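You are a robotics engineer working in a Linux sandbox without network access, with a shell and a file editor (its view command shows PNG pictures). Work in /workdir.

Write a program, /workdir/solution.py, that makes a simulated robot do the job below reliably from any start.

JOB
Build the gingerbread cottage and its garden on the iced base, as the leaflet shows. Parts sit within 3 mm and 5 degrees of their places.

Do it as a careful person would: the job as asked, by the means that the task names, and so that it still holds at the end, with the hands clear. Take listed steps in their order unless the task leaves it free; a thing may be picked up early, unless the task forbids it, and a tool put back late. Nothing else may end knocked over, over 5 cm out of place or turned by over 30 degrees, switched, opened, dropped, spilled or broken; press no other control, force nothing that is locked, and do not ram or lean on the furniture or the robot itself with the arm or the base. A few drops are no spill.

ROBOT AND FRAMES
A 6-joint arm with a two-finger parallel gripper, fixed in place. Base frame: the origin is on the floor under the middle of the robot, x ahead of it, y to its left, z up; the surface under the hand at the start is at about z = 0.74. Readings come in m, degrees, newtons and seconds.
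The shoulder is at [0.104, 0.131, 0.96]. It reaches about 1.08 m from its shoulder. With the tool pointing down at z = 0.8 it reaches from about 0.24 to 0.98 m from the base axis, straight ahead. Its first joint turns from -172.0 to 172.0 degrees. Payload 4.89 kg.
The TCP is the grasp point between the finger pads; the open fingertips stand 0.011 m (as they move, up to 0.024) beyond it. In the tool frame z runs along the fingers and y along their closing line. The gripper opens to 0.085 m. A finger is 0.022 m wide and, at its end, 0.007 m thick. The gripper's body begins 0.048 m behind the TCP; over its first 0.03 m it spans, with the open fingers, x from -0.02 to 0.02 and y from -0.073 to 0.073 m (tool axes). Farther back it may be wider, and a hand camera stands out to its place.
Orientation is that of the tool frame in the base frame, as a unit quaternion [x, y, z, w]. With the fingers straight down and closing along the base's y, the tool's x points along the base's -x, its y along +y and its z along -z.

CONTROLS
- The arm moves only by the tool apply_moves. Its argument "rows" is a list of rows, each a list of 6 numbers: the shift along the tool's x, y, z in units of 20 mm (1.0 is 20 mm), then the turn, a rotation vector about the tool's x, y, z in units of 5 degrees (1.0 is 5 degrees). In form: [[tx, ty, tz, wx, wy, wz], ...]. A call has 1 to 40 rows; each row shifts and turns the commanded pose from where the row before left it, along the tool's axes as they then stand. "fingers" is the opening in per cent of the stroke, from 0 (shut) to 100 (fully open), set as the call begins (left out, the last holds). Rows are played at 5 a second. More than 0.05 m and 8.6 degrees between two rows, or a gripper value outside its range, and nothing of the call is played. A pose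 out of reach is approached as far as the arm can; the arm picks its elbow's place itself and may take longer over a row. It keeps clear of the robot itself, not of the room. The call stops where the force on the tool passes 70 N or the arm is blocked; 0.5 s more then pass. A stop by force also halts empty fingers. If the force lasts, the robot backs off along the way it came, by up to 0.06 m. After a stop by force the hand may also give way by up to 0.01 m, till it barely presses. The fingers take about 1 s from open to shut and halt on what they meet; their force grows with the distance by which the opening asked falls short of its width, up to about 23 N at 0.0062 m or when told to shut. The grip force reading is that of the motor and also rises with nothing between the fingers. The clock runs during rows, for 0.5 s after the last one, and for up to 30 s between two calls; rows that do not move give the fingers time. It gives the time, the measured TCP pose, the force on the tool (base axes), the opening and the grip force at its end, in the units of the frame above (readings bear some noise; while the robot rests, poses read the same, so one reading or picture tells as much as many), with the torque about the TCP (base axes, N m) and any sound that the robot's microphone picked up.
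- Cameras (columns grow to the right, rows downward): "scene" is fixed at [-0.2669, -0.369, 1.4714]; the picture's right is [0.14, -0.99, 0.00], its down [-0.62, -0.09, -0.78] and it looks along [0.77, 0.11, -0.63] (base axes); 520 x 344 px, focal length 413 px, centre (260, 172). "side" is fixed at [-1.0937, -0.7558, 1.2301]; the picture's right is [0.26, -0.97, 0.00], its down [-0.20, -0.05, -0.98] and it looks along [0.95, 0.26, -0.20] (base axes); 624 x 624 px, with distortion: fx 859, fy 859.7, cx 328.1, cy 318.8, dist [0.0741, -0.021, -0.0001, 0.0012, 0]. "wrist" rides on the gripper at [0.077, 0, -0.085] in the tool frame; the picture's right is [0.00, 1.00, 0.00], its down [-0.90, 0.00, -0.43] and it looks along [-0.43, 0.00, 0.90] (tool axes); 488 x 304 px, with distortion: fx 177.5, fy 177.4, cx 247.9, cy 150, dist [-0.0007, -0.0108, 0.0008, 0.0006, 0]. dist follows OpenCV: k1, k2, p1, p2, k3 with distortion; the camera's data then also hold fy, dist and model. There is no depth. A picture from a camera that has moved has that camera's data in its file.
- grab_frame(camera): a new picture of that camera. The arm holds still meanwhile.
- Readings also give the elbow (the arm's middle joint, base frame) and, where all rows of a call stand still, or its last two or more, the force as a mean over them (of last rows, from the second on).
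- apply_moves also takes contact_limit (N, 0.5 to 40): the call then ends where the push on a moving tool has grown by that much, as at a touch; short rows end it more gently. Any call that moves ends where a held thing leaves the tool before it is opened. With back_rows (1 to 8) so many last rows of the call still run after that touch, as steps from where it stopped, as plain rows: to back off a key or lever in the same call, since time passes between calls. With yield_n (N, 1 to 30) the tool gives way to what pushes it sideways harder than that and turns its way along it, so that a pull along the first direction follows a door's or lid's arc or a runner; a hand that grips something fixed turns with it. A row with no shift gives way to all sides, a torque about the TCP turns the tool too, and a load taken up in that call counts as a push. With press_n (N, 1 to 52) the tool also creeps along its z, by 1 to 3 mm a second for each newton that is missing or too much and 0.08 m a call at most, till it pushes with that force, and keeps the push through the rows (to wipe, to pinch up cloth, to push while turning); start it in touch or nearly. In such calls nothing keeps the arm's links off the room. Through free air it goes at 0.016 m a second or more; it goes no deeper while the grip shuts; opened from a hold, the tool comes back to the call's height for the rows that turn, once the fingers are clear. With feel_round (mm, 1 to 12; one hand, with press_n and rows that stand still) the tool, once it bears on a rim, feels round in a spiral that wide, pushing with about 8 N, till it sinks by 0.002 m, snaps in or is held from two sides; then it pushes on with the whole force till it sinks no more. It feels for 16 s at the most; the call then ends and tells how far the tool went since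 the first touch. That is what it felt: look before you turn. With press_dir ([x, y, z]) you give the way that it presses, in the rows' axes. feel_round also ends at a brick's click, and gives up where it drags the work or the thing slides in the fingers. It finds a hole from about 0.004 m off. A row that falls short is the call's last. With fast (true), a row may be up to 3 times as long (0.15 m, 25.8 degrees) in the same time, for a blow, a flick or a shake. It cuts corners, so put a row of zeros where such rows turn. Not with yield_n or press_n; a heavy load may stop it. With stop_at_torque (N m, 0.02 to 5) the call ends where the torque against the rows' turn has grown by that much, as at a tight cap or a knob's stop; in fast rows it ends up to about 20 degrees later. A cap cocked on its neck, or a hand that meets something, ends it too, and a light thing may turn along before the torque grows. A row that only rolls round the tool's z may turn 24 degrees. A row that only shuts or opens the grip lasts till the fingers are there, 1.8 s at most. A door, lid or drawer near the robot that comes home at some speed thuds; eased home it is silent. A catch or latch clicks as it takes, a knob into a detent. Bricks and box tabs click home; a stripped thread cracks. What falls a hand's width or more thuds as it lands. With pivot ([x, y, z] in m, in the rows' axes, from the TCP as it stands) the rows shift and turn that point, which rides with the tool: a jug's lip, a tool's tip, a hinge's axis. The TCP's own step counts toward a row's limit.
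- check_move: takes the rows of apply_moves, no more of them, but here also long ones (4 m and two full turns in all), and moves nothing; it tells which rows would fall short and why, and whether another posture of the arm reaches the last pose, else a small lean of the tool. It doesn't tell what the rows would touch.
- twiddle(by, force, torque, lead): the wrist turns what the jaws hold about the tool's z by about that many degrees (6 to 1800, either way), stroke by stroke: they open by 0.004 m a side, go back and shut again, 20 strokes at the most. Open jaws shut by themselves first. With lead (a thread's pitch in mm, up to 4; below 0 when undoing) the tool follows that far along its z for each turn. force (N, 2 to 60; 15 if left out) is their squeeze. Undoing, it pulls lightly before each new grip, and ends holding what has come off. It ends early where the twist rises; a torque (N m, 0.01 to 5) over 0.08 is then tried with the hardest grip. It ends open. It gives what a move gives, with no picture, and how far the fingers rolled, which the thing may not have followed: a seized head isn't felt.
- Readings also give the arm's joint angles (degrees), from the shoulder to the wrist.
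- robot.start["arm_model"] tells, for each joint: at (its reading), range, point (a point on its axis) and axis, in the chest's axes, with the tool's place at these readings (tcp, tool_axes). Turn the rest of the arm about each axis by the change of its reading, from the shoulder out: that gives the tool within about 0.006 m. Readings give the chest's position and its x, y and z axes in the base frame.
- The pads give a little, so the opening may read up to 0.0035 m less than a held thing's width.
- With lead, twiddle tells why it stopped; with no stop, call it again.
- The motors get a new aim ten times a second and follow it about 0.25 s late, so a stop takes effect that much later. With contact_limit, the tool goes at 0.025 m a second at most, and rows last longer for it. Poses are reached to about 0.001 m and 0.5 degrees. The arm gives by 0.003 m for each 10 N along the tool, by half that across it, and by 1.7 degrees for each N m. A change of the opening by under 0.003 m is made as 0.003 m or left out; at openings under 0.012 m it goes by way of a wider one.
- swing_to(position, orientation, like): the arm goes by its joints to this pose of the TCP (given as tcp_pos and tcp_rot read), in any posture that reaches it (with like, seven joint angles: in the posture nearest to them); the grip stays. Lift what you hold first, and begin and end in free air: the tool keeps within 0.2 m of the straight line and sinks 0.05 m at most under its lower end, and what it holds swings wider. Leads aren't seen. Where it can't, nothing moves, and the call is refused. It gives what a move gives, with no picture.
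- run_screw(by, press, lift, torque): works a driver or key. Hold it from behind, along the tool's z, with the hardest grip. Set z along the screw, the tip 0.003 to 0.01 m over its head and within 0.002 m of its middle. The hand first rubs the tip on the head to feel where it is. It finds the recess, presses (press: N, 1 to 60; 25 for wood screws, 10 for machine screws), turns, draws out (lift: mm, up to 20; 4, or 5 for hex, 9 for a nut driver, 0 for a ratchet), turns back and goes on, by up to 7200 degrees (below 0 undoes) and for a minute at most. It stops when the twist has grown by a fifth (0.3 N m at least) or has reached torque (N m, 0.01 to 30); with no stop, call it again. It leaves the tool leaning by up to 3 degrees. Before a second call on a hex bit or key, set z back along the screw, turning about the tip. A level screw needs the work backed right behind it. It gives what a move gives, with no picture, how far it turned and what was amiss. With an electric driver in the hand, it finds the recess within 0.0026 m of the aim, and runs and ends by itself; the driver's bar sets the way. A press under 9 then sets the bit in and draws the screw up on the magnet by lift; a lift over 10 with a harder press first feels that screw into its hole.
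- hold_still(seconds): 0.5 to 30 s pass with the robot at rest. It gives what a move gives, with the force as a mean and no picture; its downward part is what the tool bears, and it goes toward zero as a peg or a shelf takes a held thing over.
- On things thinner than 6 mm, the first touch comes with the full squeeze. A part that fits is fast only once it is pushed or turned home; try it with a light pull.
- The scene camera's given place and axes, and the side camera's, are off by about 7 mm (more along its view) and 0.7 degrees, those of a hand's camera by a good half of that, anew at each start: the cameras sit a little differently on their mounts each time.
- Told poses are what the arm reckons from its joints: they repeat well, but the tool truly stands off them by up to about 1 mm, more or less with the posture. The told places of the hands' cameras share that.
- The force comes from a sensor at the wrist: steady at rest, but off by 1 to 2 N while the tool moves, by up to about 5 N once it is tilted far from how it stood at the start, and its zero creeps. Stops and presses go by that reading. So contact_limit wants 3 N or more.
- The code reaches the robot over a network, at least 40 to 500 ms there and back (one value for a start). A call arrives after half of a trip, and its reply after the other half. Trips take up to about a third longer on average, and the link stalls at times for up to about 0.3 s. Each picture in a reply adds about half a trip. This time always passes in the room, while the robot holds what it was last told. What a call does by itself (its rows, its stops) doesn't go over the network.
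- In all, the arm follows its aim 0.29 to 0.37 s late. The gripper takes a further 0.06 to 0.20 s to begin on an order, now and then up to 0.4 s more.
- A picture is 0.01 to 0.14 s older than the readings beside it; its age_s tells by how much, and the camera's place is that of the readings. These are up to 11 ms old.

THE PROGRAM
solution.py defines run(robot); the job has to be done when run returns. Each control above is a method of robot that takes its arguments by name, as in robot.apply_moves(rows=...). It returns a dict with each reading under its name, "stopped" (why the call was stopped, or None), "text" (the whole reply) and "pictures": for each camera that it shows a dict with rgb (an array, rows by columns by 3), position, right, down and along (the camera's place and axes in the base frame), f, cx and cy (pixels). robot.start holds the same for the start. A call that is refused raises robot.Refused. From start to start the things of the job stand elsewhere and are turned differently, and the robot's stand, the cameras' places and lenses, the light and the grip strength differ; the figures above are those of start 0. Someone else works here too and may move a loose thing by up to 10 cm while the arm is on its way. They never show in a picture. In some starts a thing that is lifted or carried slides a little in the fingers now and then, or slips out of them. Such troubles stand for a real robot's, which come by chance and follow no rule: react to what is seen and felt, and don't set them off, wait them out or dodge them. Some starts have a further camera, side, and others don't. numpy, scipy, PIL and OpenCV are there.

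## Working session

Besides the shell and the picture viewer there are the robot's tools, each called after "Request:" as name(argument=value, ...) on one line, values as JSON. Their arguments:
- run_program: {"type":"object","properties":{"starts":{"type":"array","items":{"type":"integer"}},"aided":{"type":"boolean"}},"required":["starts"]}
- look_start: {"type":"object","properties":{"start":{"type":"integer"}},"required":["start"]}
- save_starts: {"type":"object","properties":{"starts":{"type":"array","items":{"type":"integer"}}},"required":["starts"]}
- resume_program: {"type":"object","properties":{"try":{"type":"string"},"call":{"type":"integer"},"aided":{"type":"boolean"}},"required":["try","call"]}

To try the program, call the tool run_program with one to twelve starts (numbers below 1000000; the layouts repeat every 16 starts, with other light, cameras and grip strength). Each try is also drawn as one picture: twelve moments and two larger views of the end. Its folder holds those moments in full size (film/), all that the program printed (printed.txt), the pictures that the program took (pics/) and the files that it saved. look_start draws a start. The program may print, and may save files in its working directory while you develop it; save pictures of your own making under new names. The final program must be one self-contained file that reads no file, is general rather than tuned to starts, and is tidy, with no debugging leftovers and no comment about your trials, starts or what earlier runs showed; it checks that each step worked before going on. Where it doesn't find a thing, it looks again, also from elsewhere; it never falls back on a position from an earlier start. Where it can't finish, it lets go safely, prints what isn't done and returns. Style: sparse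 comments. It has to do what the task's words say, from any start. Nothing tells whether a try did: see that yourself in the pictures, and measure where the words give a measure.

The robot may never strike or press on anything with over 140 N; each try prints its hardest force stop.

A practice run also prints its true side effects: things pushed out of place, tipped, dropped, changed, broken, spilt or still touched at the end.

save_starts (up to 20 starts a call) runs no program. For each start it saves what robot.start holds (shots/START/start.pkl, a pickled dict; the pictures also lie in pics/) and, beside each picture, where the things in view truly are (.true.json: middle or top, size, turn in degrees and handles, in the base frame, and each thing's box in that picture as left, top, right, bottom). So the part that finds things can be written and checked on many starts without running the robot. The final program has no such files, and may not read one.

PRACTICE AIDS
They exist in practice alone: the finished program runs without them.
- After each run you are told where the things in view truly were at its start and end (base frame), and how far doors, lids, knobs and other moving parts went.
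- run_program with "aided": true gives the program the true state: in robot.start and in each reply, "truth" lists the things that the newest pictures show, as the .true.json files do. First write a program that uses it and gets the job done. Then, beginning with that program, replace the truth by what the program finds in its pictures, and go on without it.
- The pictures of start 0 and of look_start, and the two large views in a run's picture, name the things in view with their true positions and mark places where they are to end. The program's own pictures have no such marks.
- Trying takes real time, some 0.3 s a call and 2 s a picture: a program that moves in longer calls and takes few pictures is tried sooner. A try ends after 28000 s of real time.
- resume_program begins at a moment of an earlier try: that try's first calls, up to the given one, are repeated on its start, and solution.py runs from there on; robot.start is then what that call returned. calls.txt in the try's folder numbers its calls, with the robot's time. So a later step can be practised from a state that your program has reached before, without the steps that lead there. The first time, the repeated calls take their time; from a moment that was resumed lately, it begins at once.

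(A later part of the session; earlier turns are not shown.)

View /workdir/runs/061_start505/film.png

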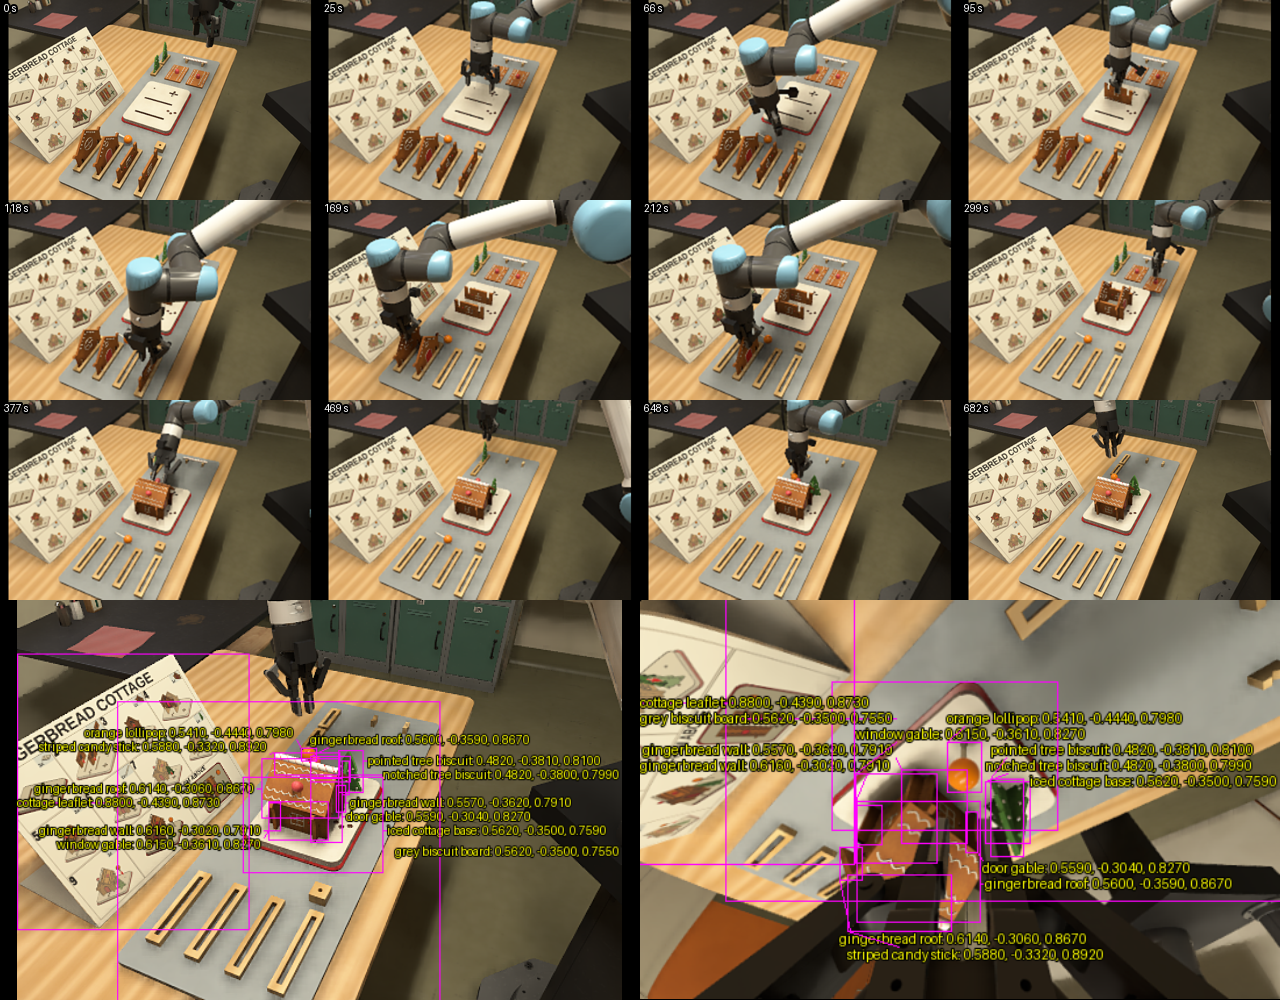

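View /workdir/runs/061_start510/film.png

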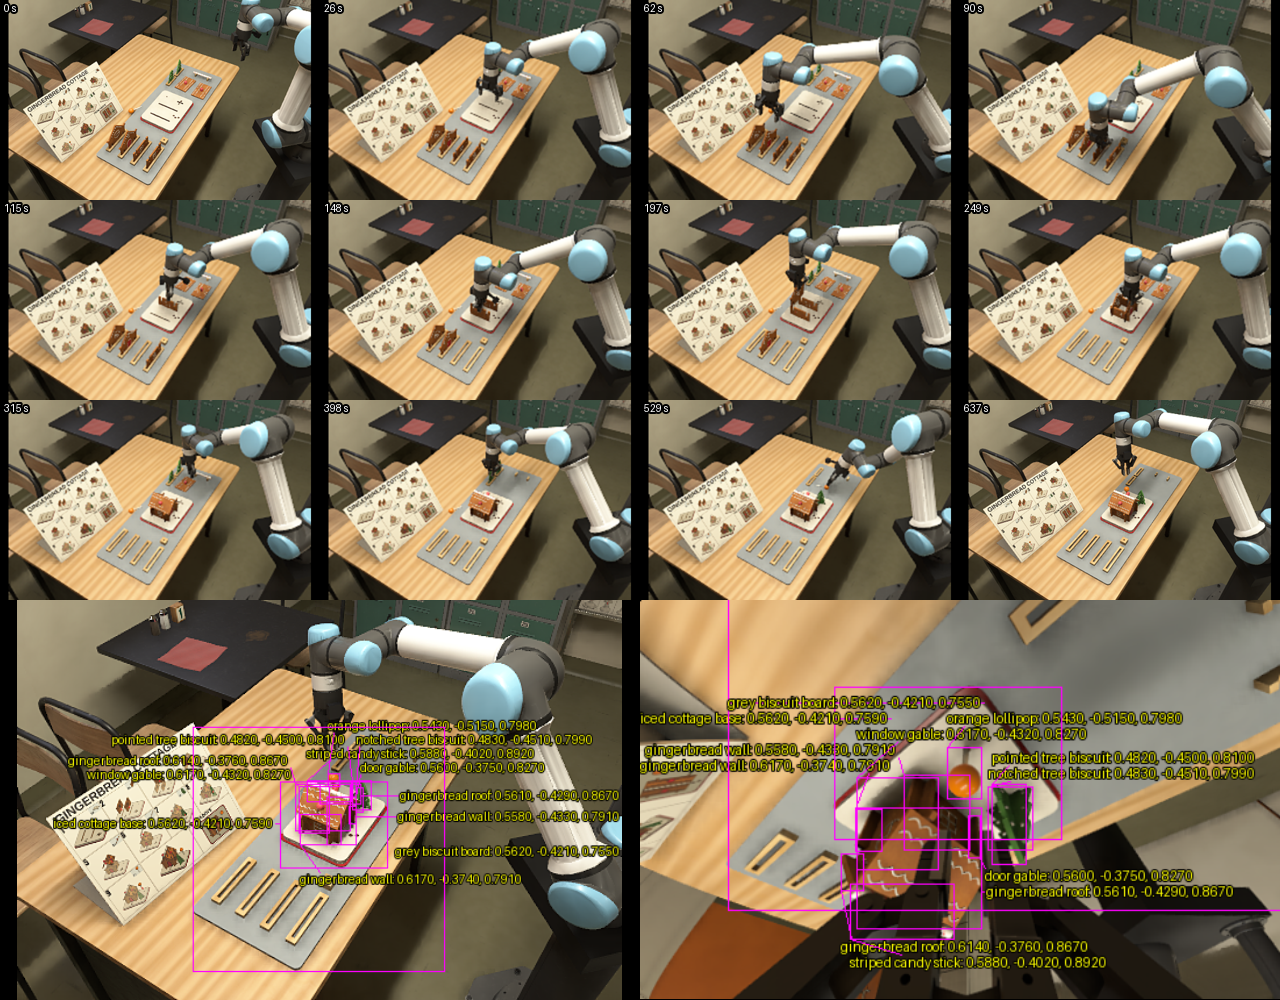

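```bash
cd /workdir && sed -n 900,1420p solution.py
```

```text
        self.lead, self.slack = 30 * self.out, slack
        self.rise = 1.3 + (fingertip(width) - fingertip(opening)) * cosine

    def enter(self, arm, tool):
        for aside in (0, 1.2, -1.2):
            goal = tool @ frame((0, aside, 0))
            if aside:
                arm.move(goal @ frame(self.lead), goal @ frame(0.5 * self.lead), step=8)
            if arm.feel(goal @ frame(-5.5 * self.out), 3) < 5.5:
                arm.move(arm.aim @ frame(self.rise * self.out))
                return True
        return False

    def way_out(self, tool):
        return 40 * max(self.along, self.out, key=lambda way: tool[2, :3] @ way)


class Bench:
    """Knows the board's pose and the parts; load is the part in the hand and held its pose in the tool frame."""

    def __init__(self, robot):
        self.arm = Arm(robot)
        self.first_pictures = robot.start['pictures']
        self.mount, self.tint = np.eye(4), 1.0
        self.board = self.load = self.held = self.grip = None
        self.parts, self.tried = [], []

    def on_board(self, things):
        return [(shape, self.board @ pose) for shape, pose in things]

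    def known(self, *but):
        return [(part.shape, part.pose) for part in self.parts
                if part.pose is not None and part is not self.load and part not in but]

    def things(self, *but):
        return self.on_board([*GROUND, LEAFLET, *FITTINGS]) + self.known(*but)

    def screens(self, *but):
        """All that may hide an edge in a picture."""
        load = [(self.load.shape, self.arm.tool @ self.held)] if self.load and self.load not in but else []
        return self.on_board(FITTINGS) + self.known(*but) + load

    def spread(self, opening):
        """Sets the empty fingers, higher up if they have no room for that."""
        arm = self.arm
        if abs(arm.opening - opening) > 2:
            swept = np.vstack([hand_balls(between) for between in np.linspace(arm.opening, opening, 6)[1:]])
            if clearance(placed(arm.aim, swept), self.things()) < 5:
                arm.move(raised(arm.aim, 50))
            arm.fingers(opening)

    def look(self):
        return View(self.arm.picture('wrist'), self.mount, self.arm.tool, self.arm.opening, self.tint)

    def look_at(self, point, heading, elevation=64.5, distance=200, dip=0):
        """A picture of the point from the nearest viewpoint that is free; the heading is in the board frame."""
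        target = carry(inv(self.board), point)
        changes = itertools.product((0, 25, -25, 50, -50, 90, -90), (0, 10, -10, 20), (0, 40, -40, 80))
        for turn, lower, farther in sorted(changes, key=lambda k: abs(k[0]) / 2 + abs(k[1]) + abs(k[2]) / 4):
            plan = self.plan(self.board @ viewpoint(target, heading + turn, elevation - lower, distance + farther, dip), 8)
            if plan:
                self.arm.move(*plan)
                return self.look()
        raise Trouble('no viewpoint is free')

    def overviews(self, first):
        """Pairs of wide pictures: of this place first, then of the whole board from two sides."""
        self.spread(80)
        first = carry(inv(self.board), first) * (1, 1, 0)
        targets = sorted([(-330, 0, 0), (-160, 0, 0), (0, -110, 0), (0, 120, 0), (150, 0, 0), (340, 0, 0)],
                         key=lambda target: np.linalg.norm(target - first))
        for target, heading in [(first, 90), (first, 0), *itertools.product(targets, [90]), *itertools.product(targets, [150])]:
            beside = carry(self.board @ yawed(target, heading), [(0, 60, 0), (0, -60, 0)])
            with contextlib.suppress(Trouble):
                yield [self.look_at(point, heading, 68, 290, 10) for point in beside]

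    def find_base(self):
        arm = self.arm
        height = TABLE + BOARD_THICKNESS
        views = [View(picture, tool=arm.tool if name == 'wrist' else None, opening=arm.opening)
                 for name, picture in self.first_pictures.items()]
        guesses = sorted((spot_base(view, height, (450, -100), 850, 6) for view in views), key=lambda g: -g[0])
        spots = [pose[:2, 3] for score, pose in guesses if score > 0.4]
        spots += [600 * np.array([np.cos(a), np.sin(a)]) for a in np.radians([-30, 0, -60, 30])]
        for spot in spots:
            goal = hand_down((*(spot - 40 * unit(spot)), height + 280), np.degrees(np.arctan2(spot[1], spot[0])))
            if arm.route(arm.tool, arm.joints, goal) is None:
                continue
            arm.move(goal)
            view = self.look()
            score, board = spot_base(view, height, spot, 330, 3)
            if score > 0.45:
                board, share = refine([view], BASE_TOP, board, (10, 10, 20, 0, 0, 5), reaches=(4, 3, 2, 1.5))
                if share > 0.6:
                    return board
        raise Trouble('the iced base was not found')

    def survey(self):
        """Finds the base, calibrates the hand's camera on it and takes the grey of the board."""
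        self.board = self.find_base()
        views, boards = [], []
        for heading, elevation in ((90, 85), (90, 52), (0, 75), (-30, 58), (180, 60), (170, 82)):
            view = self.look_at(carry(self.board, ICING * UP), heading, elevation, 185)
            board = search([view], BASE_TOP, around(self.board, x=(10, 1), y=(10, 1), z=(8, 4)))
            board, share = refine([view], BASE_TOP, board, (5, 5, 8, 2, 2, 2), reaches=(4, 3, 2, 1.5))
            if share > 0.5:
                views.append(view)
                boards.append(refine([view], BASE_TOP, board, (50,) * 6, reaches=(2, 1.5, 1.5))[0])
        if len(views) < 4:
            raise Trouble('the iced base was not seen well enough')
        self.mount, self.board, miss = calibrate(views, boards, self.board)
        if miss > 2:
            raise Trouble('the views of the base do not agree')
        bare = carry(self.board, [(x, y, 0) for x in span(160, 20) for y in (-130, 130)])
        grey = np.median(np.vstack([colours[seen] for colours, seen in (view.colours(bare) for view in views)]), 0)
        self.tint = np.array([1, 1, 0.92]) * grey[1] / grey

    def board_in(self, view):
        """The board's pose as this picture shows it, which cancels the arm's own error here."""
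        board, share = refine([view], BASE_TOP, self.board, (1, 1, 0.5, 0, 0, 0.2), self.screens())
        return board if share > 0.5 else self.board

    def tool_balls(self):
        balls = hand_balls(self.arm.opening)
        if self.load:
            rims = carry(self.held, self.load.rims)
            balls = np.vstack([balls, np.column_stack([rims, np.zeros(len(rims))])])
        return balls

    def room(self, stations, balls, things):
        return clearance(np.vstack([np.vstack([placed(pose, balls), self.arm.link_balls(joints)])
                                    for pose, joints in stations]), things)

    def legs(self, corners):
        """The stations on each leg of a way through these poses, or None where the joints don't allow it."""
        pose, joints, legs = self.arm.tool, self.arm.joints, []
        for corner in corners:
            found = self.arm.route(pose, joints, corner)
            if found is None:
                return None
            legs.append(found[2])
            pose, joints = found[2][-1]
        return legs

    def plan(self, goal, margin=2.0, via=None, then=None):
        """The lowest free way to the goal: up, across and down. The arm has to have room for a last move to then."""
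        arm, things, balls = self.arm, self.things(), self.tool_balls()
        if clearance(placed(goal, balls), things) < margin:
            return None
        low, high = sorted((arm.aim[2, 3], goal[2, 3]))
        for height in (low, high, *np.arange(high + 20, self.board[2, 3] + 330, 20)):
            for marks in ([] if via is None else [[arm.aim, via, goal]]) + [[arm.aim, goal]]:
                corners = [raised(pose, max(height - pose[2, 3], 0)) for pose in marks] + [goal]
                legs = self.legs(corners + [goal if then is None else then])
                if (legs and all(at_ease(leg[-1][1]) for leg in legs[-2:])
                        and clearance(arm.link_balls(legs[-1][-1][1]), things) > 2
                        and self.room(sum(legs[1:-2], []), balls, things) > 12
                        and self.room(legs[-2], balls, things) >= margin):
                    return [c for c, last in zip(corners, [arm.aim] + corners) if max(gap(c, last)) > 0.01] or [goal]
        return None

    def travel(self, goals, **options):
        """Goes to the first of these poses that has a free way, and gives its index."""
        for index, goal in enumerate(goals):
            plan = self.plan(goal, **options)
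            if plan:
                self.arm.move(*plan, step=CARRY_STEP if self.load else TRAVEL_STEP)
                return index
        raise Trouble('no way is free')

    def haul(self, spot, sides=(FRONT_WAY, BACK_WAY)):
        """Carries the load low to a spot beside its place, round the cottage if need be; not if it is nearer as it is."""
        arm, pose = self.arm, inv(self.board) @ self.arm.aim @ self.held
        here, place = pose[:2, 3], self.load.place[:2, 3]
        if np.linalg.norm(here - place) < np.linalg.norm(spot - place) + 30:
            return
        things, balls = self.things(), self.tool_balls()
        rise = max(ICING + CARRY_HEIGHT - carry(pose, self.load.rims)[:, 2].min(), 0)
        hand = frame((*-here, rise)) @ pose @ inv(self.held)
        for side, yaw in itertools.product(sides, (0, 45, -45, 90, -90, 135, -135, 180)):
            ways = [np.array([here, *corners, spot]) for count in range(3) for corners in itertools.permutations(side, count)]
            for way in sorted(ways, key=lambda way: np.linalg.norm(np.diff(way, axis=0), axis=1).sum()):
                corners = [self.board @ yawed((*point, 0), yaw * (k > 0)) @ hand for k, point in enumerate(way)]
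                if min(clearance(placed(corner, balls), things) for corner in corners[1:]) > 10:
                    legs = self.legs(corners)
                    if legs and at_ease(legs[-1][-1][1]) and self.room(sum(legs[1:], []), balls, things) > 10:
                        return arm.move(*corners, step=CARRY_STEP)

    def reach(self, part, grips):
        """Brings the open hand to the first grip that has room, and gives it. Those that were tried before come last."""
        arm, things = self.arm, self.things(part)
        for grip in sorted(grips, key=lambda grip: sum(max(gap(part.pose @ grip.pose, old)) < 6 for old in self.tried)):
            tool, balls = part.pose @ grip.pose, hand_balls(grip.opening)
            if min(clearance(placed(tool @ frame(k * grip.lead), balls), things) for k in (0, 0.5)) > 1:
                self.spread(grip.opening)
                plan = self.plan(tool @ frame(grip.lead), then=tool)
                if plan:
                    self.tried.append(tool)
                    arm.move(*plan)
                    return grip
        return None

    def grasp(self, part, grip):
        arm, tool = self.arm, part.pose @ grip.pose
        arm.move(tool @ frame(0.85 * grip.lead))
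        if not grip.enter(arm, tool):
            raise Trouble('the fingers met something')
        run_up, bites, firm = (3.5, GENTLE_BITES, 1.7) if part.fragile else (7, grip.bites, grip.firm)
        for bite in bites:
            if firm:
                arm.fingers(min(grip.width + run_up, grip.opening))
            arm.fingers(grip.width - bite, rows=5)
            if arm.squeeze > firm:
                break
        if arm.squeeze < 0.8 or abs(arm.opening - grip.width) > 2.9:
            raise Trouble('the fingers did not close on it')
        self.load, self.held, self.grip, arm.holding = part, inv(arm.tool) @ part.pose, grip, True

    def unload(self):
        self.load.pose = self.arm.tool @ self.held
        self.load, self.held, self.arm.holding, self.arm.guard = None, None, False, {}

    def release(self):
        """Opens the fingers and draws them back."""
        arm, grip = self.arm, self.grip
        self.unload()
        arm.fingers(min(grip.width + grip.slack, 85))
        arm.move(arm.aim @ frame(grip.way_out(arm.aim)), step=8)

    def free_spots(self):
        """Roomy spots on the board, the best first, and last one on the base."""
        spots = np.array([(x, y, 0.0) for x in range(-390, 391, 15) for y in range(-120, 121, 15)])
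        points = carry(self.board, spots)
        room = np.min([distances(points + 8 * UP, self.things()[len(GROUND):]), 440 - abs(spots[:, 0]),
                       175 - abs(spots[:, 1]), np.full(len(spots), 75)], axis=0)
        chosen = []
        for spot in spots[np.argsort(0.08 * np.linalg.norm(points - self.arm.tool[:3, 3], axis=1) - room)[:400]]:
            if all(np.linalg.norm(spot - other) > 40 for other in chosen):
                chosen.append(spot)
        return chosen[:10] + [SPARE_ICING]

    def bring_to_rest(self, attitudes):
        """Takes the load over a free spot, in the first of these attitudes that suits the hand. Gives its pose down there."""
        things, balls, spots = self.things(), self.tool_balls(), self.free_spots()
        for attitude in attitudes:
            points = carry(attitude, self.load.rims)
            centred = frame(-np.r_[(points.min(0) + points.max(0))[:2] / 2, points[:, 2].min()]) @ attitude
            for spot in spots if tilt(attitude @ inv(self.held)) < 68 else []:
                poses = [yawed(spot, yaw) @ centred for yaw in range(0, 360, 15)]
                for pose in sorted(poses, key=lambda pose: 2 * pose[1, 2] - (pose @ inv(self.held))[1, 2]):
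                    goal = self.board @ pose @ inv(self.held)
                    if clearance(placed(raised(goal, 10), balls), things) > 8:
                        plan = self.plan(raised(goal, 25), then=goal)
                        if plan:
                            self.arm.move(*plan, step=CARRY_STEP)
                            return self.board @ pose
        raise Trouble('no spot is free to put it down')

    def set_down(self, pose):
        goal = pose @ inv(self.held)
        self.arm.move(raised(goal, 15), step=8)
        for _ in range(3):
            if self.arm.feel(raised(goal, -4), 3) < 8:
                break
        if self.grip.drop:
            self.arm.move(raised(self.arm.aim, self.grip.drop))
        self.release()
        self.tried = []

    def lose_load(self):
        part = self.load
        self.unload()
        part.forget()

    def back_off(self):
        """Gets the hand clear after a step that failed."""
        arm = self.arm
        if not self.load and self.grip and arm.opening < self.grip.width + 1:
            arm.fingers(min(self.grip.width + self.grip.slack, 85))
        shifts = [25 * UP] if self.load else [-30 * arm.aim[:3, 2], 50 * UP]
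        if not at_ease(arm.joints):
            shifts.append(40 * unit((self.board - arm.aim)[:3, 3] * (1, 1, 0)))
        for shift in shifts:
            goal = frame(shift) @ arm.aim
            if goal[2, 3] < self.board[2, 3] + 260 and arm.route(arm.tool, arm.joints, goal):
                arm.feel(goal, 10, 5)


# ---------------------------------------------------------------- the parts

class Part:
    """place is in the board frame. pose is where the part was last seen; if None, hint is where to look first."""
    middle = np.zeros(3)
    leeway = 2.3
    lies_loose = True
    fragile = False

    def __init__(self, bench, name, shape, place, hint):
        self.bench, self.arm = bench, bench.arm
        self.name, self.shape, self.rims, self.place = name, shape, rim_points(shape), place
        self.pose, self.hint = None, carry(bench.board, hint)
        self.views = []
        self.done = False
        self.patience = 40

    def fit(self, views, pose, doubt, **options):
        return refine(views, self.shape, pose, doubt, self.bench.screens(self), **options)

    def askew(self, turned):
        return min(gap(turned, way)[1] for way in (np.eye(4), HALF_TURN))

    def in_place(self, slack=1):
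        place = self.bench.board @ self.place
        return (np.linalg.norm(carry(self.pose, self.middle) - carry(place, self.middle)) < slack * self.leeway
                and self.askew(inv(place) @ self.pose) < slack * self.leeway * 5 / 3)

    def forget(self):
        if self.pose is not None:
            self.pose, self.hint = None, carry(self.pose, self.middle)

    def may_be_at(self, point):
        x, y, z = carry(inv(self.bench.board), point)
        others = self.bench.known(self)
        return abs(x) < 600 and abs(y) < 260 and -25 < z < 190 and distances(point[None], others)[0] > 3

    def hunt(self):
        """Looks for the part from afar and measures it from close by."""
        self.forget()
        checked = []
        for views in self.bench.overviews(self.hint):
            points = [point for point in self.sightings(views)
                      if self.may_be_at(point) and all(np.linalg.norm(point - old) > 12 for old in checked)]
            for point in sorted(points, key=lambda point: np.linalg.norm(point - self.hint))[:2]:
                checked.append(point)
                self.pose = self.measure(point)
                if self.pose is not None:
                    return
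        self.patience -= 12
        raise Trouble('it was not found')

    def locate(self):
        if self.pose is None or not self.confirm():
            self.hunt()

    def advance(self):
        """Takes the next step with this part. It is done once it is seen in its place.

        The leeway starts well within the job's tolerance and grows toward it with each near miss.
        """
        if self.bench.load is not self:
            self.locate()
            self.done = self.in_place()
            if self.in_place(2):
                self.leeway = min(self.leeway + (0.6 if self.done else 0.15), 3)
        if not self.done:
            self.patience -= 1
            self.work()

    def work(self):
        if self.bench.load is not self:
            self.fetch()
        self.put()

    def fetch(self):
        grip = self.bench.reach(self, self.grips())
        if grip is None:
            self.forget()
            self.patience -= 6
            raise Trouble('the hand has no room to take it')
        pose, share = self.last_look(self.bench.look())
        if share < 0.42:
            self.forget()
            raise Trouble('it is no longer there')
        self.pose = pose
        self.bench.grasp(self, grip)
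        self.lift()

    def lift(self):
        self.arm.move(raised(self.arm.aim, 30), step=8)

    def put_aside(self):
        """Lays the held part on a free spot as it lay before."""
        attitude = frame(turn=turn_of(inv(self.bench.board) @ self.pose))
        self.bench.set_down(self.bench.bring_to_rest([attitude]))


# An ear's inner end (x, z), its direction from z, its width, the opening to come with and the slack to leave with.
EARS = {WALL: [((52.5, 48), 0, 13.8, 18, 1.6), ((0, 33), 90, 66, 80, 12)],
        GABLE: [((60.8, 59.8), 45, 9.9, 24, 14), ((54.5, 18), 180, 13.8, 18, 1.6)],
        NOTCHED_TREE: [((0, 33), 0, 54, 66, 12), ((0, 11), 180, 36, 48, 12)],
        POINTED_TREE: [((0, 33), 0, 54, 66, 12), ((0, 55), 0, 40, 52, 12)]}


class Biscuit(Part):
    """A wall, gable or tree. It waits in a rack, is taken at a height and goes entry mm down into slots or notches.

    stop is a flat spot of icing beside its place. A biscuit that has fallen is first stood up on a free spot.
    """
    SEATED = (3, 0.7, 0.5, 4, 0.2, 0.5)
    LOOSE = (3, 3, 3, 4, 3, 3)
    leeway = 3
    lies_loose = False

    def __init__(self, bench, name, shape, rack, place, height, entry, stop):
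        super().__init__(bench, name, shape, place, rack[:3, 3])
        self.rack, self.entry, self.stop = rack, entry, stop
        self.middle, self.pose = shape.middle, bench.board @ rack
        self.fragile = shape in (NOTCHED_TREE, POINTED_TREE)
        self.colour = is_green if self.fragile else is_brown
        self.top_grips = [Clasp(frame(height * UP, (0, lean, 0)) @ hand_down((0, 0, 0), heading), shape.high[2] + 36 - height)
                          for lean in ((0, 12, -12) if shape is GABLE else (0,)) for heading in (0, 180)]

    def doubt(self):
        local = inv(self.bench.board @ self.rack) @ self.pose
        return self.SEATED if abs(local[1:3, 3]).max() < 1.5 and local[2, 2] > 0.98 else self.LOOSE

    def confirm(self):
        bench = self.bench
        lengthwise = (inv(bench.board) @ self.pose)[:3, 0]
        heading = 150 if abs(lengthwise[0]) > 0.7 else 125
        guess, self.views = self.pose, []
        for turn in (0, -100):
            self.views.append(bench.look_at(carry(guess, self.middle), heading + turn, 60, 135 + self.middle[2]))
            pose = search(self.views, self.shape, around(guess, x=(5, 1), rx=(7, 0.7)), bench.screens(self))
            pose, share = self.fit(self.views, pose, self.doubt())
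            if share > 0.45:
                self.pose = pose
                if turn or self.doubt() == self.SEATED or self.in_place():
                    return True
        return False

    def patches(self, views):
        return [patch(view, self.colour, self.bench.known(self)) for view in views]

    def sightings(self, views):
        return crossings(views, [middles(mask) for mask in self.patches(views)], 12)

    def measure(self, point):
        self.views = [self.bench.look_at(point, heading, 56, 220, 12) for heading in (20, 90, 160)]
        patches = self.patches(self.views)
        closer = [p for p in crossings(self.views, [middles(mask) for mask in patches], 20) if np.linalg.norm(p - point) < 50]
        upturn = frame(self.middle, (0, 180, 0)) @ frame(-self.middle)
        for point in sorted(closer, key=lambda p: np.linalg.norm(p - point))[:1] + [point]:
            fits = [self.fit(self.views, pose @ way, self.LOOSE, reaches=(4, 3, 2, 1.5, 1.5))
                    for pose in best_covers(self.views, patches, self.shape, point) for way in (np.eye(4), upturn)]
            pose, share = max(fits, key=lambda fit: fit[1])
            if share > 0.55:
                return pose
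        return None

    def grips(self):
        """The top first; then those with which it can be stood up, and last those with which it can only be moved."""
        others = face_grips(self.shape)
        for ((x, z), turn, *sizes), side, face in itertools.product(EARS[self.shape], (1, -1), (1, -1)):
            ear = from_axes((side * x, 0, z), frame(turn=(0, side * turn, 0))[:3, 2], (0, face, 0))
            others += [Pinch(ear, lean, *sizes) for lean in (2, 20, 35, 45, 55, 65)]
        facing = self.bench.board @ hand_down((0, 0, 0), 170)

        def effort(grip):
            now, upright = tilt(self.pose @ grip.pose), tilt(grip.pose)
            return (max(now, upright) if upright < 63 else 100 + now) + 0.03 * gap(self.pose @ grip.pose, facing)[1]

        return [grip for grips in (self.top_grips, others) for grip in sorted(grips, key=effort)
                if tilt(self.pose @ grip.pose) < 72]

    def last_look(self, view):
        return self.fit(self.views + [view], self.pose, self.doubt())

    def lift(self):
        bench, grip = self.bench, self.bench.grip
        if grip in self.top_grips:
            self.centre_in_hand()
            return self.arm.move(frame(18 * self.pose[:3, 2]) @ self.arm.aim, step=6)
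        self.arm.guard = {'contact_limit': 15}
        if tilt(grip.pose) < 63:
            self.rear_up()
        for _ in range(4):
            super().lift()
            self.find_in_hand()
            if distances(carry(self.arm.tool @ bench.held, self.rims), bench.things()).min() > 18:
                break

    def centre_in_hand(self):
        bench = self.bench
        bench.held = inv(bench.grip.pose) @ frame((bench.grip.pose @ bench.held)[:3, 3] * (1, 0, 1))

    def rear_up(self):
        """Turns the biscuit up about its foot as far as there is room, for it sags in the fingers while it hangs flat."""
        bench, things = self.bench, self.bench.things()
        foot = max(carry(self.pose, self.rims[self.rims[:, 2] < 0.5]), key=lambda point: point[2])
        turn = unit(np.cross(self.pose[:3, 2], UP)) * angle(self.pose[:3, 2], UP)
        for share, rise in itertools.product((1, 0.7, 0.4), (4, 40, 80)):
            path = [frame(foot + rise * done ** 2 * UP, turn * share * done) @ frame(-foot) @ self.arm.aim
                    for done in np.linspace(0, 1, 7)[1:]]
            legs = bench.legs(path)
            if (legs and at_ease(legs[-1][-1][1]) and bench.room(sum(legs[1:], []), bench.tool_balls(), things) > 0
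                    and bench.room(sum(legs[1:], []), hand_balls(self.arm.opening), things) > 8):
                return self.arm.move(*path, step=8)

    def find_in_hand(self):
        """A biscuit that is held by its edges turns about the fingertips, and gives a little along their line."""
        bench, view = self.bench, self.bench.look()
        tips, line = view.tool @ frame((0, 0, 20)), np.r_[bench.held[1, :3], 0]
        forms = [frame(self.middle) @ (np.eye(4) - give * np.outer(line, line)) @ frame(-self.middle)
                 for give in (0.06, 0.03, 0)]
        pose = view.tool @ bench.held @ forms[0]
        for spans in (dict(x=(6, 3), z=(6, 3), rx=(15, 3), ry=(30, 3), rz=(6, 3)),
                      dict(x=(3, 1), y=(2, 2), z=(3, 1), rx=(3, 1.5), ry=(3, 1.5), rz=(3, 1.5))):
            pose = search([view], self.shape, around(tips, **spans) @ inv(tips) @ pose, bench.screens(self))
        starts = [pose @ np.linalg.inv(forms[0]) @ form for form in forms]
        fits = [self.fit([view], start, (1, 1, 1, 4, 4, 4), reaches=(4, 3, 2, 1.5, 1.5), pivot=tips) for start in starts]
        (pose, share), form = max(zip(fits, forms), key=lambda pair: pair[0][1])
        if share > 0.5:
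            bench.held = inv(view.tool) @ pose @ np.linalg.inv(form)

    def stand_up(self):
        pose = self.bench.bring_to_rest([np.eye(4), *lying(self.bench.grip, (1, -1))])
        self.find_in_hand()
        self.bench.set_down(pose)
        if pose[2, 2] < 0.9:
            self.forget()
```

```bash
cd /workdir && sed -n 1420,1930p solution.py
```

```text
            self.forget()

    def touch_down(self, stop):
        """Sets the foot on flat icing, which levels the part and tells how deep it hangs in the fingers."""
        bench, arm = self.bench, self.arm
        arm.feel(raised(stop @ inv(bench.held), -1.5), 3 if self.fragile else 5)
        sunk = (arm.tool @ bench.held - stop)[2, 3]
        bench.held = inv(arm.tool) @ raised(arm.tool @ bench.held, -sunk)
        self.centre_in_hand()

    def sight(self):
        """Measures the held part against plain icing and the base in one picture. Gives the board's pose."""
        bench, view = self.bench, self.bench.look()
        pose, share = refine([view], self.shape, view.tool @ bench.held, (0, 0.5, 0, 0.5, 0, 0.5))
        colours, seen = view.colours(carry(pose, view.visible_edges(self.shape, pose, ())[:, :3] * (1, 0, 1)))
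        if share < 0.45 and self.colour(colours[seen]).mean() < 0.57:
            self.let_down()
            raise Trouble('it had turned in the fingers')
        bench.held = inv(view.tool) @ pose
        return bench.board_in(view)

    def let_down(self):
        """Lowers the part onto a free spot, however it hangs."""
        bench, arm = self.bench, self.arm
        bench.held = bench.held @ frame(-20 * UP)
        ground = bench.bring_to_rest([np.eye(4)])[2, 3]
        arm.feel(raised(arm.aim, ground + 40 - arm.aim[2, 3]), 3 if self.fragile else 6)
        bench.release()
        self.forget()

    def corner_first(self, seat):
        """Dips one corner into the slot, draws it to the slot's end and lets the rest follow."""
        arm, half = self.arm, self.shape.outline[0, 0]
        slant = np.degrees(np.arcsin(3 / half))

        def corner_at(x, z, slant):
            return seat @ frame((half + x, 0, z), (0, slant, 0)) @ frame((-half, 0, 0)) @ inv(self.bench.held)

        arm.land(corner_at(-3.5, 13, slant))
        if arm.feel(corner_at(-3.5, 5.5, slant), 3):
            return False
        arm.move(corner_at(1.5, 5.5, slant), corner_at(1.5, 5, 0), corner_at(0, 4, 0), step=1.5)
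        return arm.feel(corner_at(0, -2.5, 0), 3 if self.fragile else 5) < 5

    def straight_down(self, seat):
        arm, goal = self.arm, seat @ inv(self.bench.held)
        arm.land(raised(goal, self.entry + 10))
        return arm.feel(raised(goal, -2.5), 3 if self.fragile else 5) < 8

    def put(self):
        bench, arm = self.bench, self.arm
        if bench.grip not in self.top_grips:
            return self.stand_up()
        facing = bench.board @ hand_down((0, 0, 0), 135)
        places = sorted((self.place, self.place @ HALF_TURN), key=lambda p: gap(bench.board @ p @ inv(bench.held), facing)[1])
        stops = [bench.board @ frame((*self.stop, ICING) - self.place[:3, 3]) @ place for place in places]
        hovers = [raised(stop @ inv(bench.held), CARRY_HEIGHT) for stop in stops]
        side = np.copysign(165, (inv(bench.board) @ arm.aim)[0, 3])
        along = min((bench.board @ frame((side, self.stop[1], ICING + CARRY_HEIGHT)) @ way @ inv(bench.held)
                     for way in (np.eye(4), HALF_TURN)), key=lambda via: gap(via, arm.aim)[1])
        choice = bench.travel(hovers, via=along if gap(arm.aim, hovers[0])[0] > 150 else None)
        place, stop = places[choice], stops[choice]
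        clear = raised(place, self.entry + 16)[2, 3] - ICING
        for miss in (0, 0.8, -0.8, 1.6, -1.6):
            self.touch_down(stop)
            arm.move(raised(stop, clear) @ inv(bench.held), step=12)
            board = self.sight()
            if self.entry == 10:
                seated = self.corner_first(board @ place @ frame((0, miss, 0)))
            else:
                seated = self.straight_down(board @ place @ frame((miss, 0, 0)))
            if seated:
                return bench.release()
            back = raised(stop, clear) @ inv(bench.held)
            arm.move(raised(arm.aim, back[2, 3] - arm.aim[2, 3]), back, step=8)
        self.patience -= 4
        raise Trouble('it did not go into its place')


def face_grips(shape):
    """Grips on a biscuit's faces, from all round its rim."""
    grips = []
    for turn, heading in itertools.product(range(0, 360, 30), (0, 180)):
        ray = frame(shape.middle, (0, turn, 0))
        steps = np.arange(90.0)
        rim = steps[shape.distance(carry(ray, steps[:, None] * UP)) == 0].max(initial=0)
        grips.append(Clasp(ray @ hand_down((0, 0, rim + 4), heading), 36))
    return grips


def lying(grip, faces):
    """Attitudes of a biscuit with one of these faces up: flat, or lifted on the side of the hand."""
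    flats = [frame(turn=(90 * face, 0, 0)) for face in faces]
    return [frame(turn=lift * unit(np.cross(UP, (flat @ grip.pose)[:3, 2]))) @ flat for lift in (0, 25, 40) for flat in flats]


class Knobbed(Part):
    """A part that is found by a round knob of one colour."""

    def sightings(self, views):
        return crossings(views, [blobs(view, self.colour, self.bench.board[2, 3] + 15, self.radius) for view in views], 4)

    def measure(self, point):
        views = []
        for heading in (45, 135, 90, 200):
            view = self.bench.look_at(point, heading, 60, 185, 12)
            for pair in ([other, view] for other in views):
                near = [p for p in self.sightings(pair) if self.may_be_at(p) and np.linalg.norm(p - point) < 150]
                if near:
                    self.views = pair
                    pose = self.pose_from(min(near, key=lambda p: np.linalg.norm(p - point)))
                    if pose is not None:
                        return pose
            views.append(view)
        return None

    def confirm(self):
        pose = self.measure(carry(self.pose, self.knob))
        self.pose = self.pose if pose is None else pose
        return pose is not None


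class Roof(Knobbed):
    colour, radius, knob = staticmethod(is_red), 10, GUMDROP
    trim = 0.0

    def fit(self, views, pose, doubt, **options):
        return super().fit([view.unpiped() for view in views], pose, doubt, **options)

    def fit_flat(self, pose, shift, turn):
        """Fits a pose near this one, in the same plane."""
        poses = around(pose, x=(shift, 1), y=(shift, 1), rz=(turn, 1.5))
        pose = search([view.unpiped() for view in self.views], ROOF, poses, self.bench.screens(self))
        return self.fit(self.views, pose, (2, 2, 0.2, 0.2, 0.2, 3), reaches=(2, 1.5, 1.5))

    def pose_from(self, knob):
        bench, views = self.bench, [view.unpiped() for view in self.views]
        for floor in (bench.board, bench.board @ self.place):
            x, y, z = carry(inv(floor), knob) - GUMDROP
            if abs(z) < 7:
                pose, share = self.fit_flat(search(views, ROOF, around(floor @ frame((x, y, 0)), rz=(90, 2))), 4, 4.5)
                if share > 0.68:
                    return pose
        poses = np.vstack([around(yawed(knob, yaw), rx=(60, 4), ry=(60, 4)) for yaw in range(0, 180, 4)])
        pose = search(views, ROOF, poses @ frame(-GUMDROP))
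        pose = search(views, ROOF, around(pose, x=(4, 2), y=(4, 2), z=(4, 2), rz=(3, 1.5)), bench.screens(self))
        pose, share = self.fit(self.views, pose, (3,) * 6, reaches=(1.5, 1.5, 1.5))
        return pose if share > 0.5 else None

    @staticmethod
    def redness(view, pose):
        """The share of red where the gumdrop should be."""
        spots = GUMDROP + [(x, y, 0) for x in span(4, 1) for y in span(6, 1)]
        return is_red(view.colours(carry(pose, spots))[0]).mean()

    def along(self):
        """How far it lies from its place along the ridge, where nothing guides it."""
        return (inv(self.bench.board @ self.place) @ self.pose)[1, 3]

    def in_place(self, slack=1):
        return super().in_place(slack) and abs(self.along()) < slack * np.interp(self.leeway, (2.3, 3), (1.3, 2.4))

    def confirm(self):
        bench = self.bench
        place, self.views = bench.board @ self.place, []
        for turn in (50, 100) if super().in_place(5) else ():
            self.views.append(bench.look_at(place[:3, 3], 90 + np.copysign(turn, self.place[0, 2]), 60, 200))
            pose, share = self.fit_flat(place, 9, 6)
            if share > 0.5 and self.redness(self.views[-1], pose) > 0.8:
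                arm_error = (bench.board_in(self.views[-1]) @ self.place - place)[:3, 3] @ place[:3, 1]
                self.pose = frame(-arm_error * place[:3, 1]) @ pose
                if super().in_place():
                    return True
        return super().confirm()

    def work(self):
        """The candy stick rests on both roofs, so it is taken off first."""
        stick = next(part for part in self.bench.parts if isinstance(part, Stick))
        if self.bench.load is not self and stick.pose is not None and stick.in_place(10):
            stick.done = False
            stick.locate()
            if stick.in_place(10):
                stick.fetch()
                stick.put_aside()
        else:
            super().work()

    def grips(self):
        facing = self.bench.board @ hand_down((0, 0, 0), 90)
        poses = sorted((hand_down((0, 0, 32), heading) for heading in range(0, 360, 45)),
                       key=lambda pose: gap(self.pose @ pose, facing)[1] + 400 * abs(pose[1, 0]))
        return [Grip(pose, 18, 40, 40) for pose in poses]

    def last_look(self, view):
        pose, share = self.fit([view], self.pose, (2, 2, 0.5, 0.5, 0.5, 2))
        return pose, share * (self.redness(view, pose) > 0.55)

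    def fetch(self):
        """A roof that lay a little off is aimed the other way next."""
        miss = self.along() if super().in_place(1.5) else 0
        super().fetch()
        self.trim -= miss

    def lift(self):
        self.bench.held[1, 3] = 0
        self.arm.move(self.arm.aim @ frame((0, 0, -40)), step=8)

    def put(self):
        """Lays it on the gables too high up and slides it down to their stubs."""
        bench, arm = self.bench, self.arm
        bench.haul((100, 5) if self.place[0, 2] > 0 else (-175, -40))
        ways = sorted((np.eye(4), HALF_TURN), key=lambda way: -(self.place @ way @ inv(bench.held))[2, 0])
        place = bench.board @ self.place @ frame((0, self.trim, 0))
        way = ways[bench.travel([place @ frame((-12, 0, 30)) @ way @ inv(bench.held) for way in ways])]

        def tool_at(x, z):
            return place @ frame((x, 0, z)) @ way @ inv(bench.held)

        arm.move(tool_at(-12, 18))
        height = arm.feel(tool_at(-12, -5), 3.5) - 5
        if height < -4:
            raise Trouble('it did not come to lie on the gables')
        for x in (-11, -8, -5):
            arm.move(tool_at(x, height + 1.5))
        arm.feel(tool_at(0, height + 1.5), 3)
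        bench.release()


class Stick(Part):
    DOUBT = (3, 3, 1, 1, 0, 2)

    def __init__(self, bench, name, shape, place, cradle):
        super().__init__(bench, name, shape, place, cradle)
        self.pose = bench.board @ frame(cradle)

    def askew(self, turned):
        return min(angle(turned[:3, 1], way) for way in ((0, 1, 0), (0, -1, 0)))

    def confirm(self):
        bench = self.bench
        self.views = [bench.look_at(self.pose[:3, 3], 45, 64.5, 170)]
        pose = search(self.views, STICK, around(self.pose, x=(5, 1), y=(20, 1)), bench.screens(self))
        pose, share = self.fit(self.views, pose, self.DOUBT)
        if share < 0.4 or striped(self.views, pose[None])[0] < 0.3:
            return False
        self.pose = pose
        return True

    def sightings(self, views):
        x = carry(inv(self.bench.board), views[0].at_height(views[0].centre, self.bench.board[2, 3]))[0]
        points = RANDOM.uniform((x - 300, -200, -5), (x + 300, 210, 50), (30000, 3))
        points[::5, 2] += 90
        pose, score = stripiest(views, carry(self.bench.board, points))
        return [pose[:3, 3]] if score > 0.25 else []

    def measure(self, point):
        for headings in ((30, 120), (60, 150), (0, 90)):
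            self.views = [self.bench.look_at(point, heading, 60, 190, 10) for heading in headings]
            pose, score = stripiest(self.views, point + RANDOM.normal(0, 15, (10000, 3)))
            if score > 0.55:
                pose = search(self.views, STICK, around(pose, y=(8, 1)), self.bench.screens(self))
                return self.fit(self.views, pose, (1, 1, 1, 1, 0, 1), reaches=(1.5, 1.5))[0]
            point = pose[:3, 3]
            if score < 0.2 or not self.may_be_at(point):
                break
        return None

    def grips(self):
        facing = self.bench.board @ hand_down((0, 0, 0), 90)
        rated = [(abs(shift) + abs(lean), frame((0, shift, 0), (0, lean, 0)) @ hand_down((0, 0, fingertip(12) - 4), heading))
                 for shift in span(45, 15) for lean in span(30, 15) for heading in (90, -90)]
        rated.sort(key=lambda pair: pair[0] + 0.01 * gap(self.pose @ pair[1], facing)[1])
        return [Grip(pose, 12, opening, 32) for opening in (32, 18) for _, pose in rated]

    def last_look(self, view):
        return self.fit(self.views + [view], self.pose, self.DOUBT)

    def put(self):
        bench, arm = self.bench, self.arm
        bench.held = from_axes(bench.held[:3, 3], np.cross(UP, bench.held[:3, 1]), -UP)
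        bench.haul((100, 5))
        facing = bench.board @ hand_down((0, 0, 0), 90)
        places = sorted((self.place, self.place @ HALF_TURN), key=lambda p: gap(bench.board @ p @ inv(bench.held), facing)[1])
        place = places[bench.travel([bench.board @ raised(place, 22) @ inv(bench.held) for place in places])]
        view = bench.look()
        pose = search([view], STICK, around(view.tool @ bench.held, y=(45, 1)))
        bench.held = inv(view.tool) @ refine([view], STICK, pose, (0.5, 1, 2, 1, 0, 0.5))[0]
        goal = bench.board_in(view) @ place @ inv(bench.held)
        arm.move(raised(goal, 12))
        if arm.feel(raised(goal, -2), 3) > 9:
            raise Trouble('it did not come to lie on the ridge')
        bench.release()


class Lollipop(Knobbed):
    """It is planted with the hand aslant. If it can't be taken that way, it is first laid on a free spot."""
    colour, radius, knob = staticmethod(is_orange), 15, np.zeros(3)
    middle = 0.39 * TIP
    leeway = 1.7
    STOP = (20, 14, ICING - SLOT_FLOOR)

    def askew(self, turned):
        return angle(turned[:3, 2], UP)

    def in_hole(self):
        return np.linalg.norm(carry(self.pose, TIP) - carry(self.bench.board @ self.place, TIP)) < 6

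    def resting(self, ball):
        """The poses about this ball in which the stick lies on something."""
        poses = np.array([ball @ yawed((0, 0, 0), yaw) @ frame(turn=(0, 90 - dip, 0))
                          for yaw in range(0, 360, 2) for dip in np.arange(-84, 43, 1.5)])
        sticks = poses[:, None, :3, 3] + np.arange(-64, -20, 6)[:, None] * poses[:, None, :3, 2]
        room = distances(sticks, self.bench.things(self)).min(1)
        return poses[np.argsort(abs(room - 2.4))[:600]]

    def pose_from(self, knob):
        views, screens = self.views, self.bench.screens(self)
        ball = search(views, BALL, around(frame(knob), x=(5, 1), y=(5, 1), z=(8, 1)), screens)
        ball, share = refine(views, BALL, ball, (3, 3, 3, 0, 0, 0), screens)
        if share < 0.5:
            return None
        tip = carry(self.bench.board @ self.place, TIP)
        planted = angle(ball[:3, 3] - tip, UP) < 25 and np.linalg.norm(ball[:3, 3] - tip) < 75
        pose = from_axes(ball[:3, 3], self.bench.board[:3, 0], ball[:3, 3] - tip) if planted else whitest(views, self.resting(ball))
        pose, share = self.fit(views, pose, (1, 1, 1, 3, 3, 0))
        return pose if share > 0.58 else None

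    def confirm(self):
        bench = self.bench
        if self.in_hole():
            views = [bench.look_at(carry(self.pose, TIP / 2), heading, 50, 188) for heading in (150, 230)]
            poses = around(bench.board @ self.place @ frame(TIP), rx=(18, 1), ry=(18, 1)) @ frame(-TIP)
            self.pose, share = self.fit(views, search(views, LOLLIPOP, poses, bench.screens(self)), (2, 2, 1, 3, 3, 0))
            if share > 0.5 and self.in_hole():
                return True
        return super().confirm()

    @staticmethod
    def plantable(held):
        stick = -held[:3, 2]
        return 24 < angle(stick, UP) < 60 and angle(stick * (1, 1, 0), (1, 0, 0)) < 35

    def grips(self):
        """Ways to take the ball from above, the handiest first, and last ways to take the stick."""
        ball, stick = self.pose[:3, 3], -self.pose[:3, 2]
        rated = []
        for lean, toward, heading in itertools.product((0, 12, 24, 36, 48), range(0, 360, 30), range(0, 360, 15)):
            tool = yawed(ball, toward) @ frame(turn=(0, lean, 0)) @ hand_down((0, 0, 0), heading - toward)
            local = stick @ tool[:3, :3]
            if (lean or not toward) and abs(local[1]) < 0.6 and local[2] > -0.2:
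                pose = inv(self.pose) @ tool @ frame((2, 0, -fingertip(30)))
                effort = abs(angle(local, UP) - 42) if self.plantable(inv(pose)) else 200 + lean
                rated.append((effort + 100 * abs(local[1]), pose))
        rated.sort(key=lambda pair: pair[0])
        bearing = np.degrees(np.arctan2(stick[1], stick[0]))
        by_stick = [hand_down(ball + along * stick + (fingertip(5) - 4.5) * UP, bearing + turn)
                    for along in (30, 38, 46, 54) for turn in (0, 180)]
        return [*(Grip(pose @ frame(depth * UP), 28.5, opening, 40)
                  for depth, opening in ((8, 44), (4.5, 37), (2, 37)) for _, pose in rated),
                *(Grip(inv(self.pose) @ tool, 5, 18, 40) for tool in by_stick)]

    def last_look(self, view):
        return refine([view], BALL, self.pose, (1, 1, 0.3, 0, 0, 0), self.bench.screens(self))

    def lift(self):
        self.bench.held[1, 3] = 0
        super().lift()

    def sight(self, stop):
        """Sets the tip on flat icing, where one picture tells its place. Gives the board's pose."""
        bench, arm = self.bench, self.arm
        if arm.feel(raised(stop @ inv(bench.held), -8), 3) == 0:
            self.put_aside()
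            raise Trouble('its tip did not touch the icing')
        view = bench.look()
        board = bench.board_in(view)
        tip = carry(inv(board) @ view.tool @ bench.held, TIP)
        nib = search([view], NIB, around(board @ frame((*tip[:2], ICING)), x=(14, 0.4), y=(8, 0.4)))
        ball = carry(view.tool, bench.held[:3, 3]) + (ICING - tip[2]) * UP
        pose = from_axes(nib[:3, 3], (view.tool @ bench.held)[:3, 0], ball - nib[:3, 3]) @ frame(-TIP)
        bench.held = inv(view.tool) @ pose
        return board

    def put(self):
        bench, arm = self.bench, self.arm
        if not self.plantable(bench.held) or bench.grip.opening < 44:
            return self.put_aside()
        bench.haul((185, 20), (BACK_WAY, FRONT_WAY))
        places = sorted((self.place @ yawed((0, 0, 0), yaw) for yaw in range(0, 360, 15)),
                        key=lambda place: (place @ inv(bench.held))[0, 2])
        things, balls = bench.things(), hand_balls(44)
        places = [p for p in places if clearance(placed(bench.board @ p @ inv(bench.held), balls), things) > 10]
        stops = [bench.board @ frame(self.STOP) @ place for place in places]
        choice = bench.travel([raised(stop, 20) @ inv(bench.held) for stop in stops])
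        board = self.sight(stops[choice])
        for miss in ((0, 0), (3, 0), (-3, 0), (0, 3), (0, -3)):
            goal = board @ frame((*miss, 0)) @ places[choice] @ inv(bench.held)
            arm.move(raised(arm.aim, 8), step=6)
            arm.land(raised(goal, 16))
            if arm.feel(raised(goal, -4), 3) < 7:
                return bench.release()
        self.put_aside()
        raise Trouble('it did not go into its hole')

    def straighten(self):
        """The hole has play, so the stick leans. Two fingertips ease the ball over till it stands above the tip.

        Where the cottage is in their way, they first push the ball toward the back.
        """
        bench, arm = self.bench, self.arm
        lean = (inv(bench.board @ self.place) @ self.pose)[:3, 3] * (1, 1, 0)
        bench.spread(16)
        things, balls, pushes = bench.things(self), hand_balls(16), []
        goals = np.interp(lean, (-11, -1, 1, 11), (0.7, -0.7, 0.7, -0.7)), np.array([lean[0], 9.5, 0])
        for goal, swing, turn in itertools.product(goals, (0, 15, -15), (0, 180)):
            way = unit(goal - lean)
            hand = yawed((0, 0, 0), np.degrees(np.arctan2(way[1], way[0])) + swing) @ hand_down((-23, 0, fingertip(16) - 8), turn)
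            path = [self.place @ frame(ball) @ hand for ball in (lean - 4 * way, goal, goal - 6 * way)]
            if min(clearance(placed(bench.board @ pose, balls), things) for pose in path) > 3:
                pushes.append(path)
        start, *rest = pushes[bench.travel([bench.board @ raised(path[0], 30) for path in pushes])]
        board = bench.board_in(bench.look())
        if arm.feel(board @ start, 3):
            raise Trouble('the fingers met something')
        for pose in rest:
            arm.move(board @ pose, step=1.2)
        arm.move(raised(arm.aim, 35), step=8)

    def work(self):
        if self.bench.load is not self and self.in_hole():
            self.straighten()
        else:
            super().work()


# ---------------------------------------------------------------- the job

def kit(bench):
    """The parts in the leaflet's order."""
    def wall(name, rack, x):
        return Biscuit(bench, name, WALL, rack, yawed((x, HOUSE[1], SLOT_FLOOR), 90), 66, 10, (x - 17, HOUSE[1]))

    def gable(name, rack, y, stop):
        return Biscuit(bench, name, GABLE, rack, frame((HOUSE[0], y, ICING)), 102, 56, (HOUSE[0], stop))

    def roof(name, yaw, hint):
        return Roof(bench, name, ROOF, yawed((*HOUSE, ICING + 118), yaw) @ frame(turn=(0, 45, 0)) @ frame((39.8, 0, 0)), hint)

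    return [wall('right wall', RACKS[1], HOUSE[0] + 42), wall('left wall', RACKS[0], HOUSE[0] - 42),
            gable('window gable', RACKS[3], HOUSE[1] + 40, 82), gable('door gable', RACKS[2], HOUSE[1] - 40, -74),
            roof('left roof', 180, (240, -90, 0)), roof('right roof', 0, (240, 10, 0)),
            Stick(bench, 'candy stick', STICK, frame((*HOUSE, ICING + 124.5)), (355, -40, 20)),
            Biscuit(bench, 'notched tree', NOTCHED_TREE, frame((225, 105, 0)), frame((*TREE, SLOT_FLOOR)),
                    72, 10, (88, -5)),
            Biscuit(bench, 'pointed tree', POINTED_TREE, frame((325, 105, 0)), yawed((*TREE, SLOT_FLOOR), 90),
                    107.5, 82, (100, 18)),
            Lollipop(bench, 'lollipop', LOLLIPOP, frame((*HOLE, SLOT_FLOOR + 66)), (-200, 0, 0))]


def take_stock(bench):
    """Finds the parts that lie about, so that the hand keeps clear of them."""
    for part in bench.parts:
        if part.pose is None:
            try:
                part.hunt()
            except Trouble as trouble:
                print(f'{part.name}: {trouble}')
                bench.back_off()


def build(bench):
    """Works on the first part that isn't done. What only lies in its place is seen to again after any trouble."""
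    while not all(part.done for part in bench.parts):
        part = bench.load or next(part for part in bench.parts if not part.done)
        if part.patience < 0:
            raise Trouble(f'the {part.name} could not be put in its place')
        try:
            part.advance()
        except Trouble as trouble:
            print(f'{part.name}: {trouble}')
            part.patience -= 1
            if isinstance(trouble, Slipped):
                bench.lose_load()
            bench.back_off()
            for other in bench.parts:
                other.done &= not other.lies_loose


def run(robot):
    bench = Bench(robot)
    try:
        bench.survey()
        bench.parts = kit(bench)
        take_stock(bench)
        build(bench)
        # A last look at the parts that only lie in their places.
        for part in bench.parts:
            part.done = not part.lies_loose
        build(bench)
        print('The cottage and its garden are built.')
    except (Trouble, robot.Refused) as trouble:
        print(f'Stopped: {trouble}. Not done:', ', '.join(p.name for p in bench.parts if not p.done) or 'all parts')
    try:
        if bench.load:
            bench.load.put_aside()
        bench.arm.move(raised(bench.arm.aim, 60))
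    except (Trouble, robot.Refused) as trouble:
        print(f'The hand could not be taken away: {trouble}.')
```

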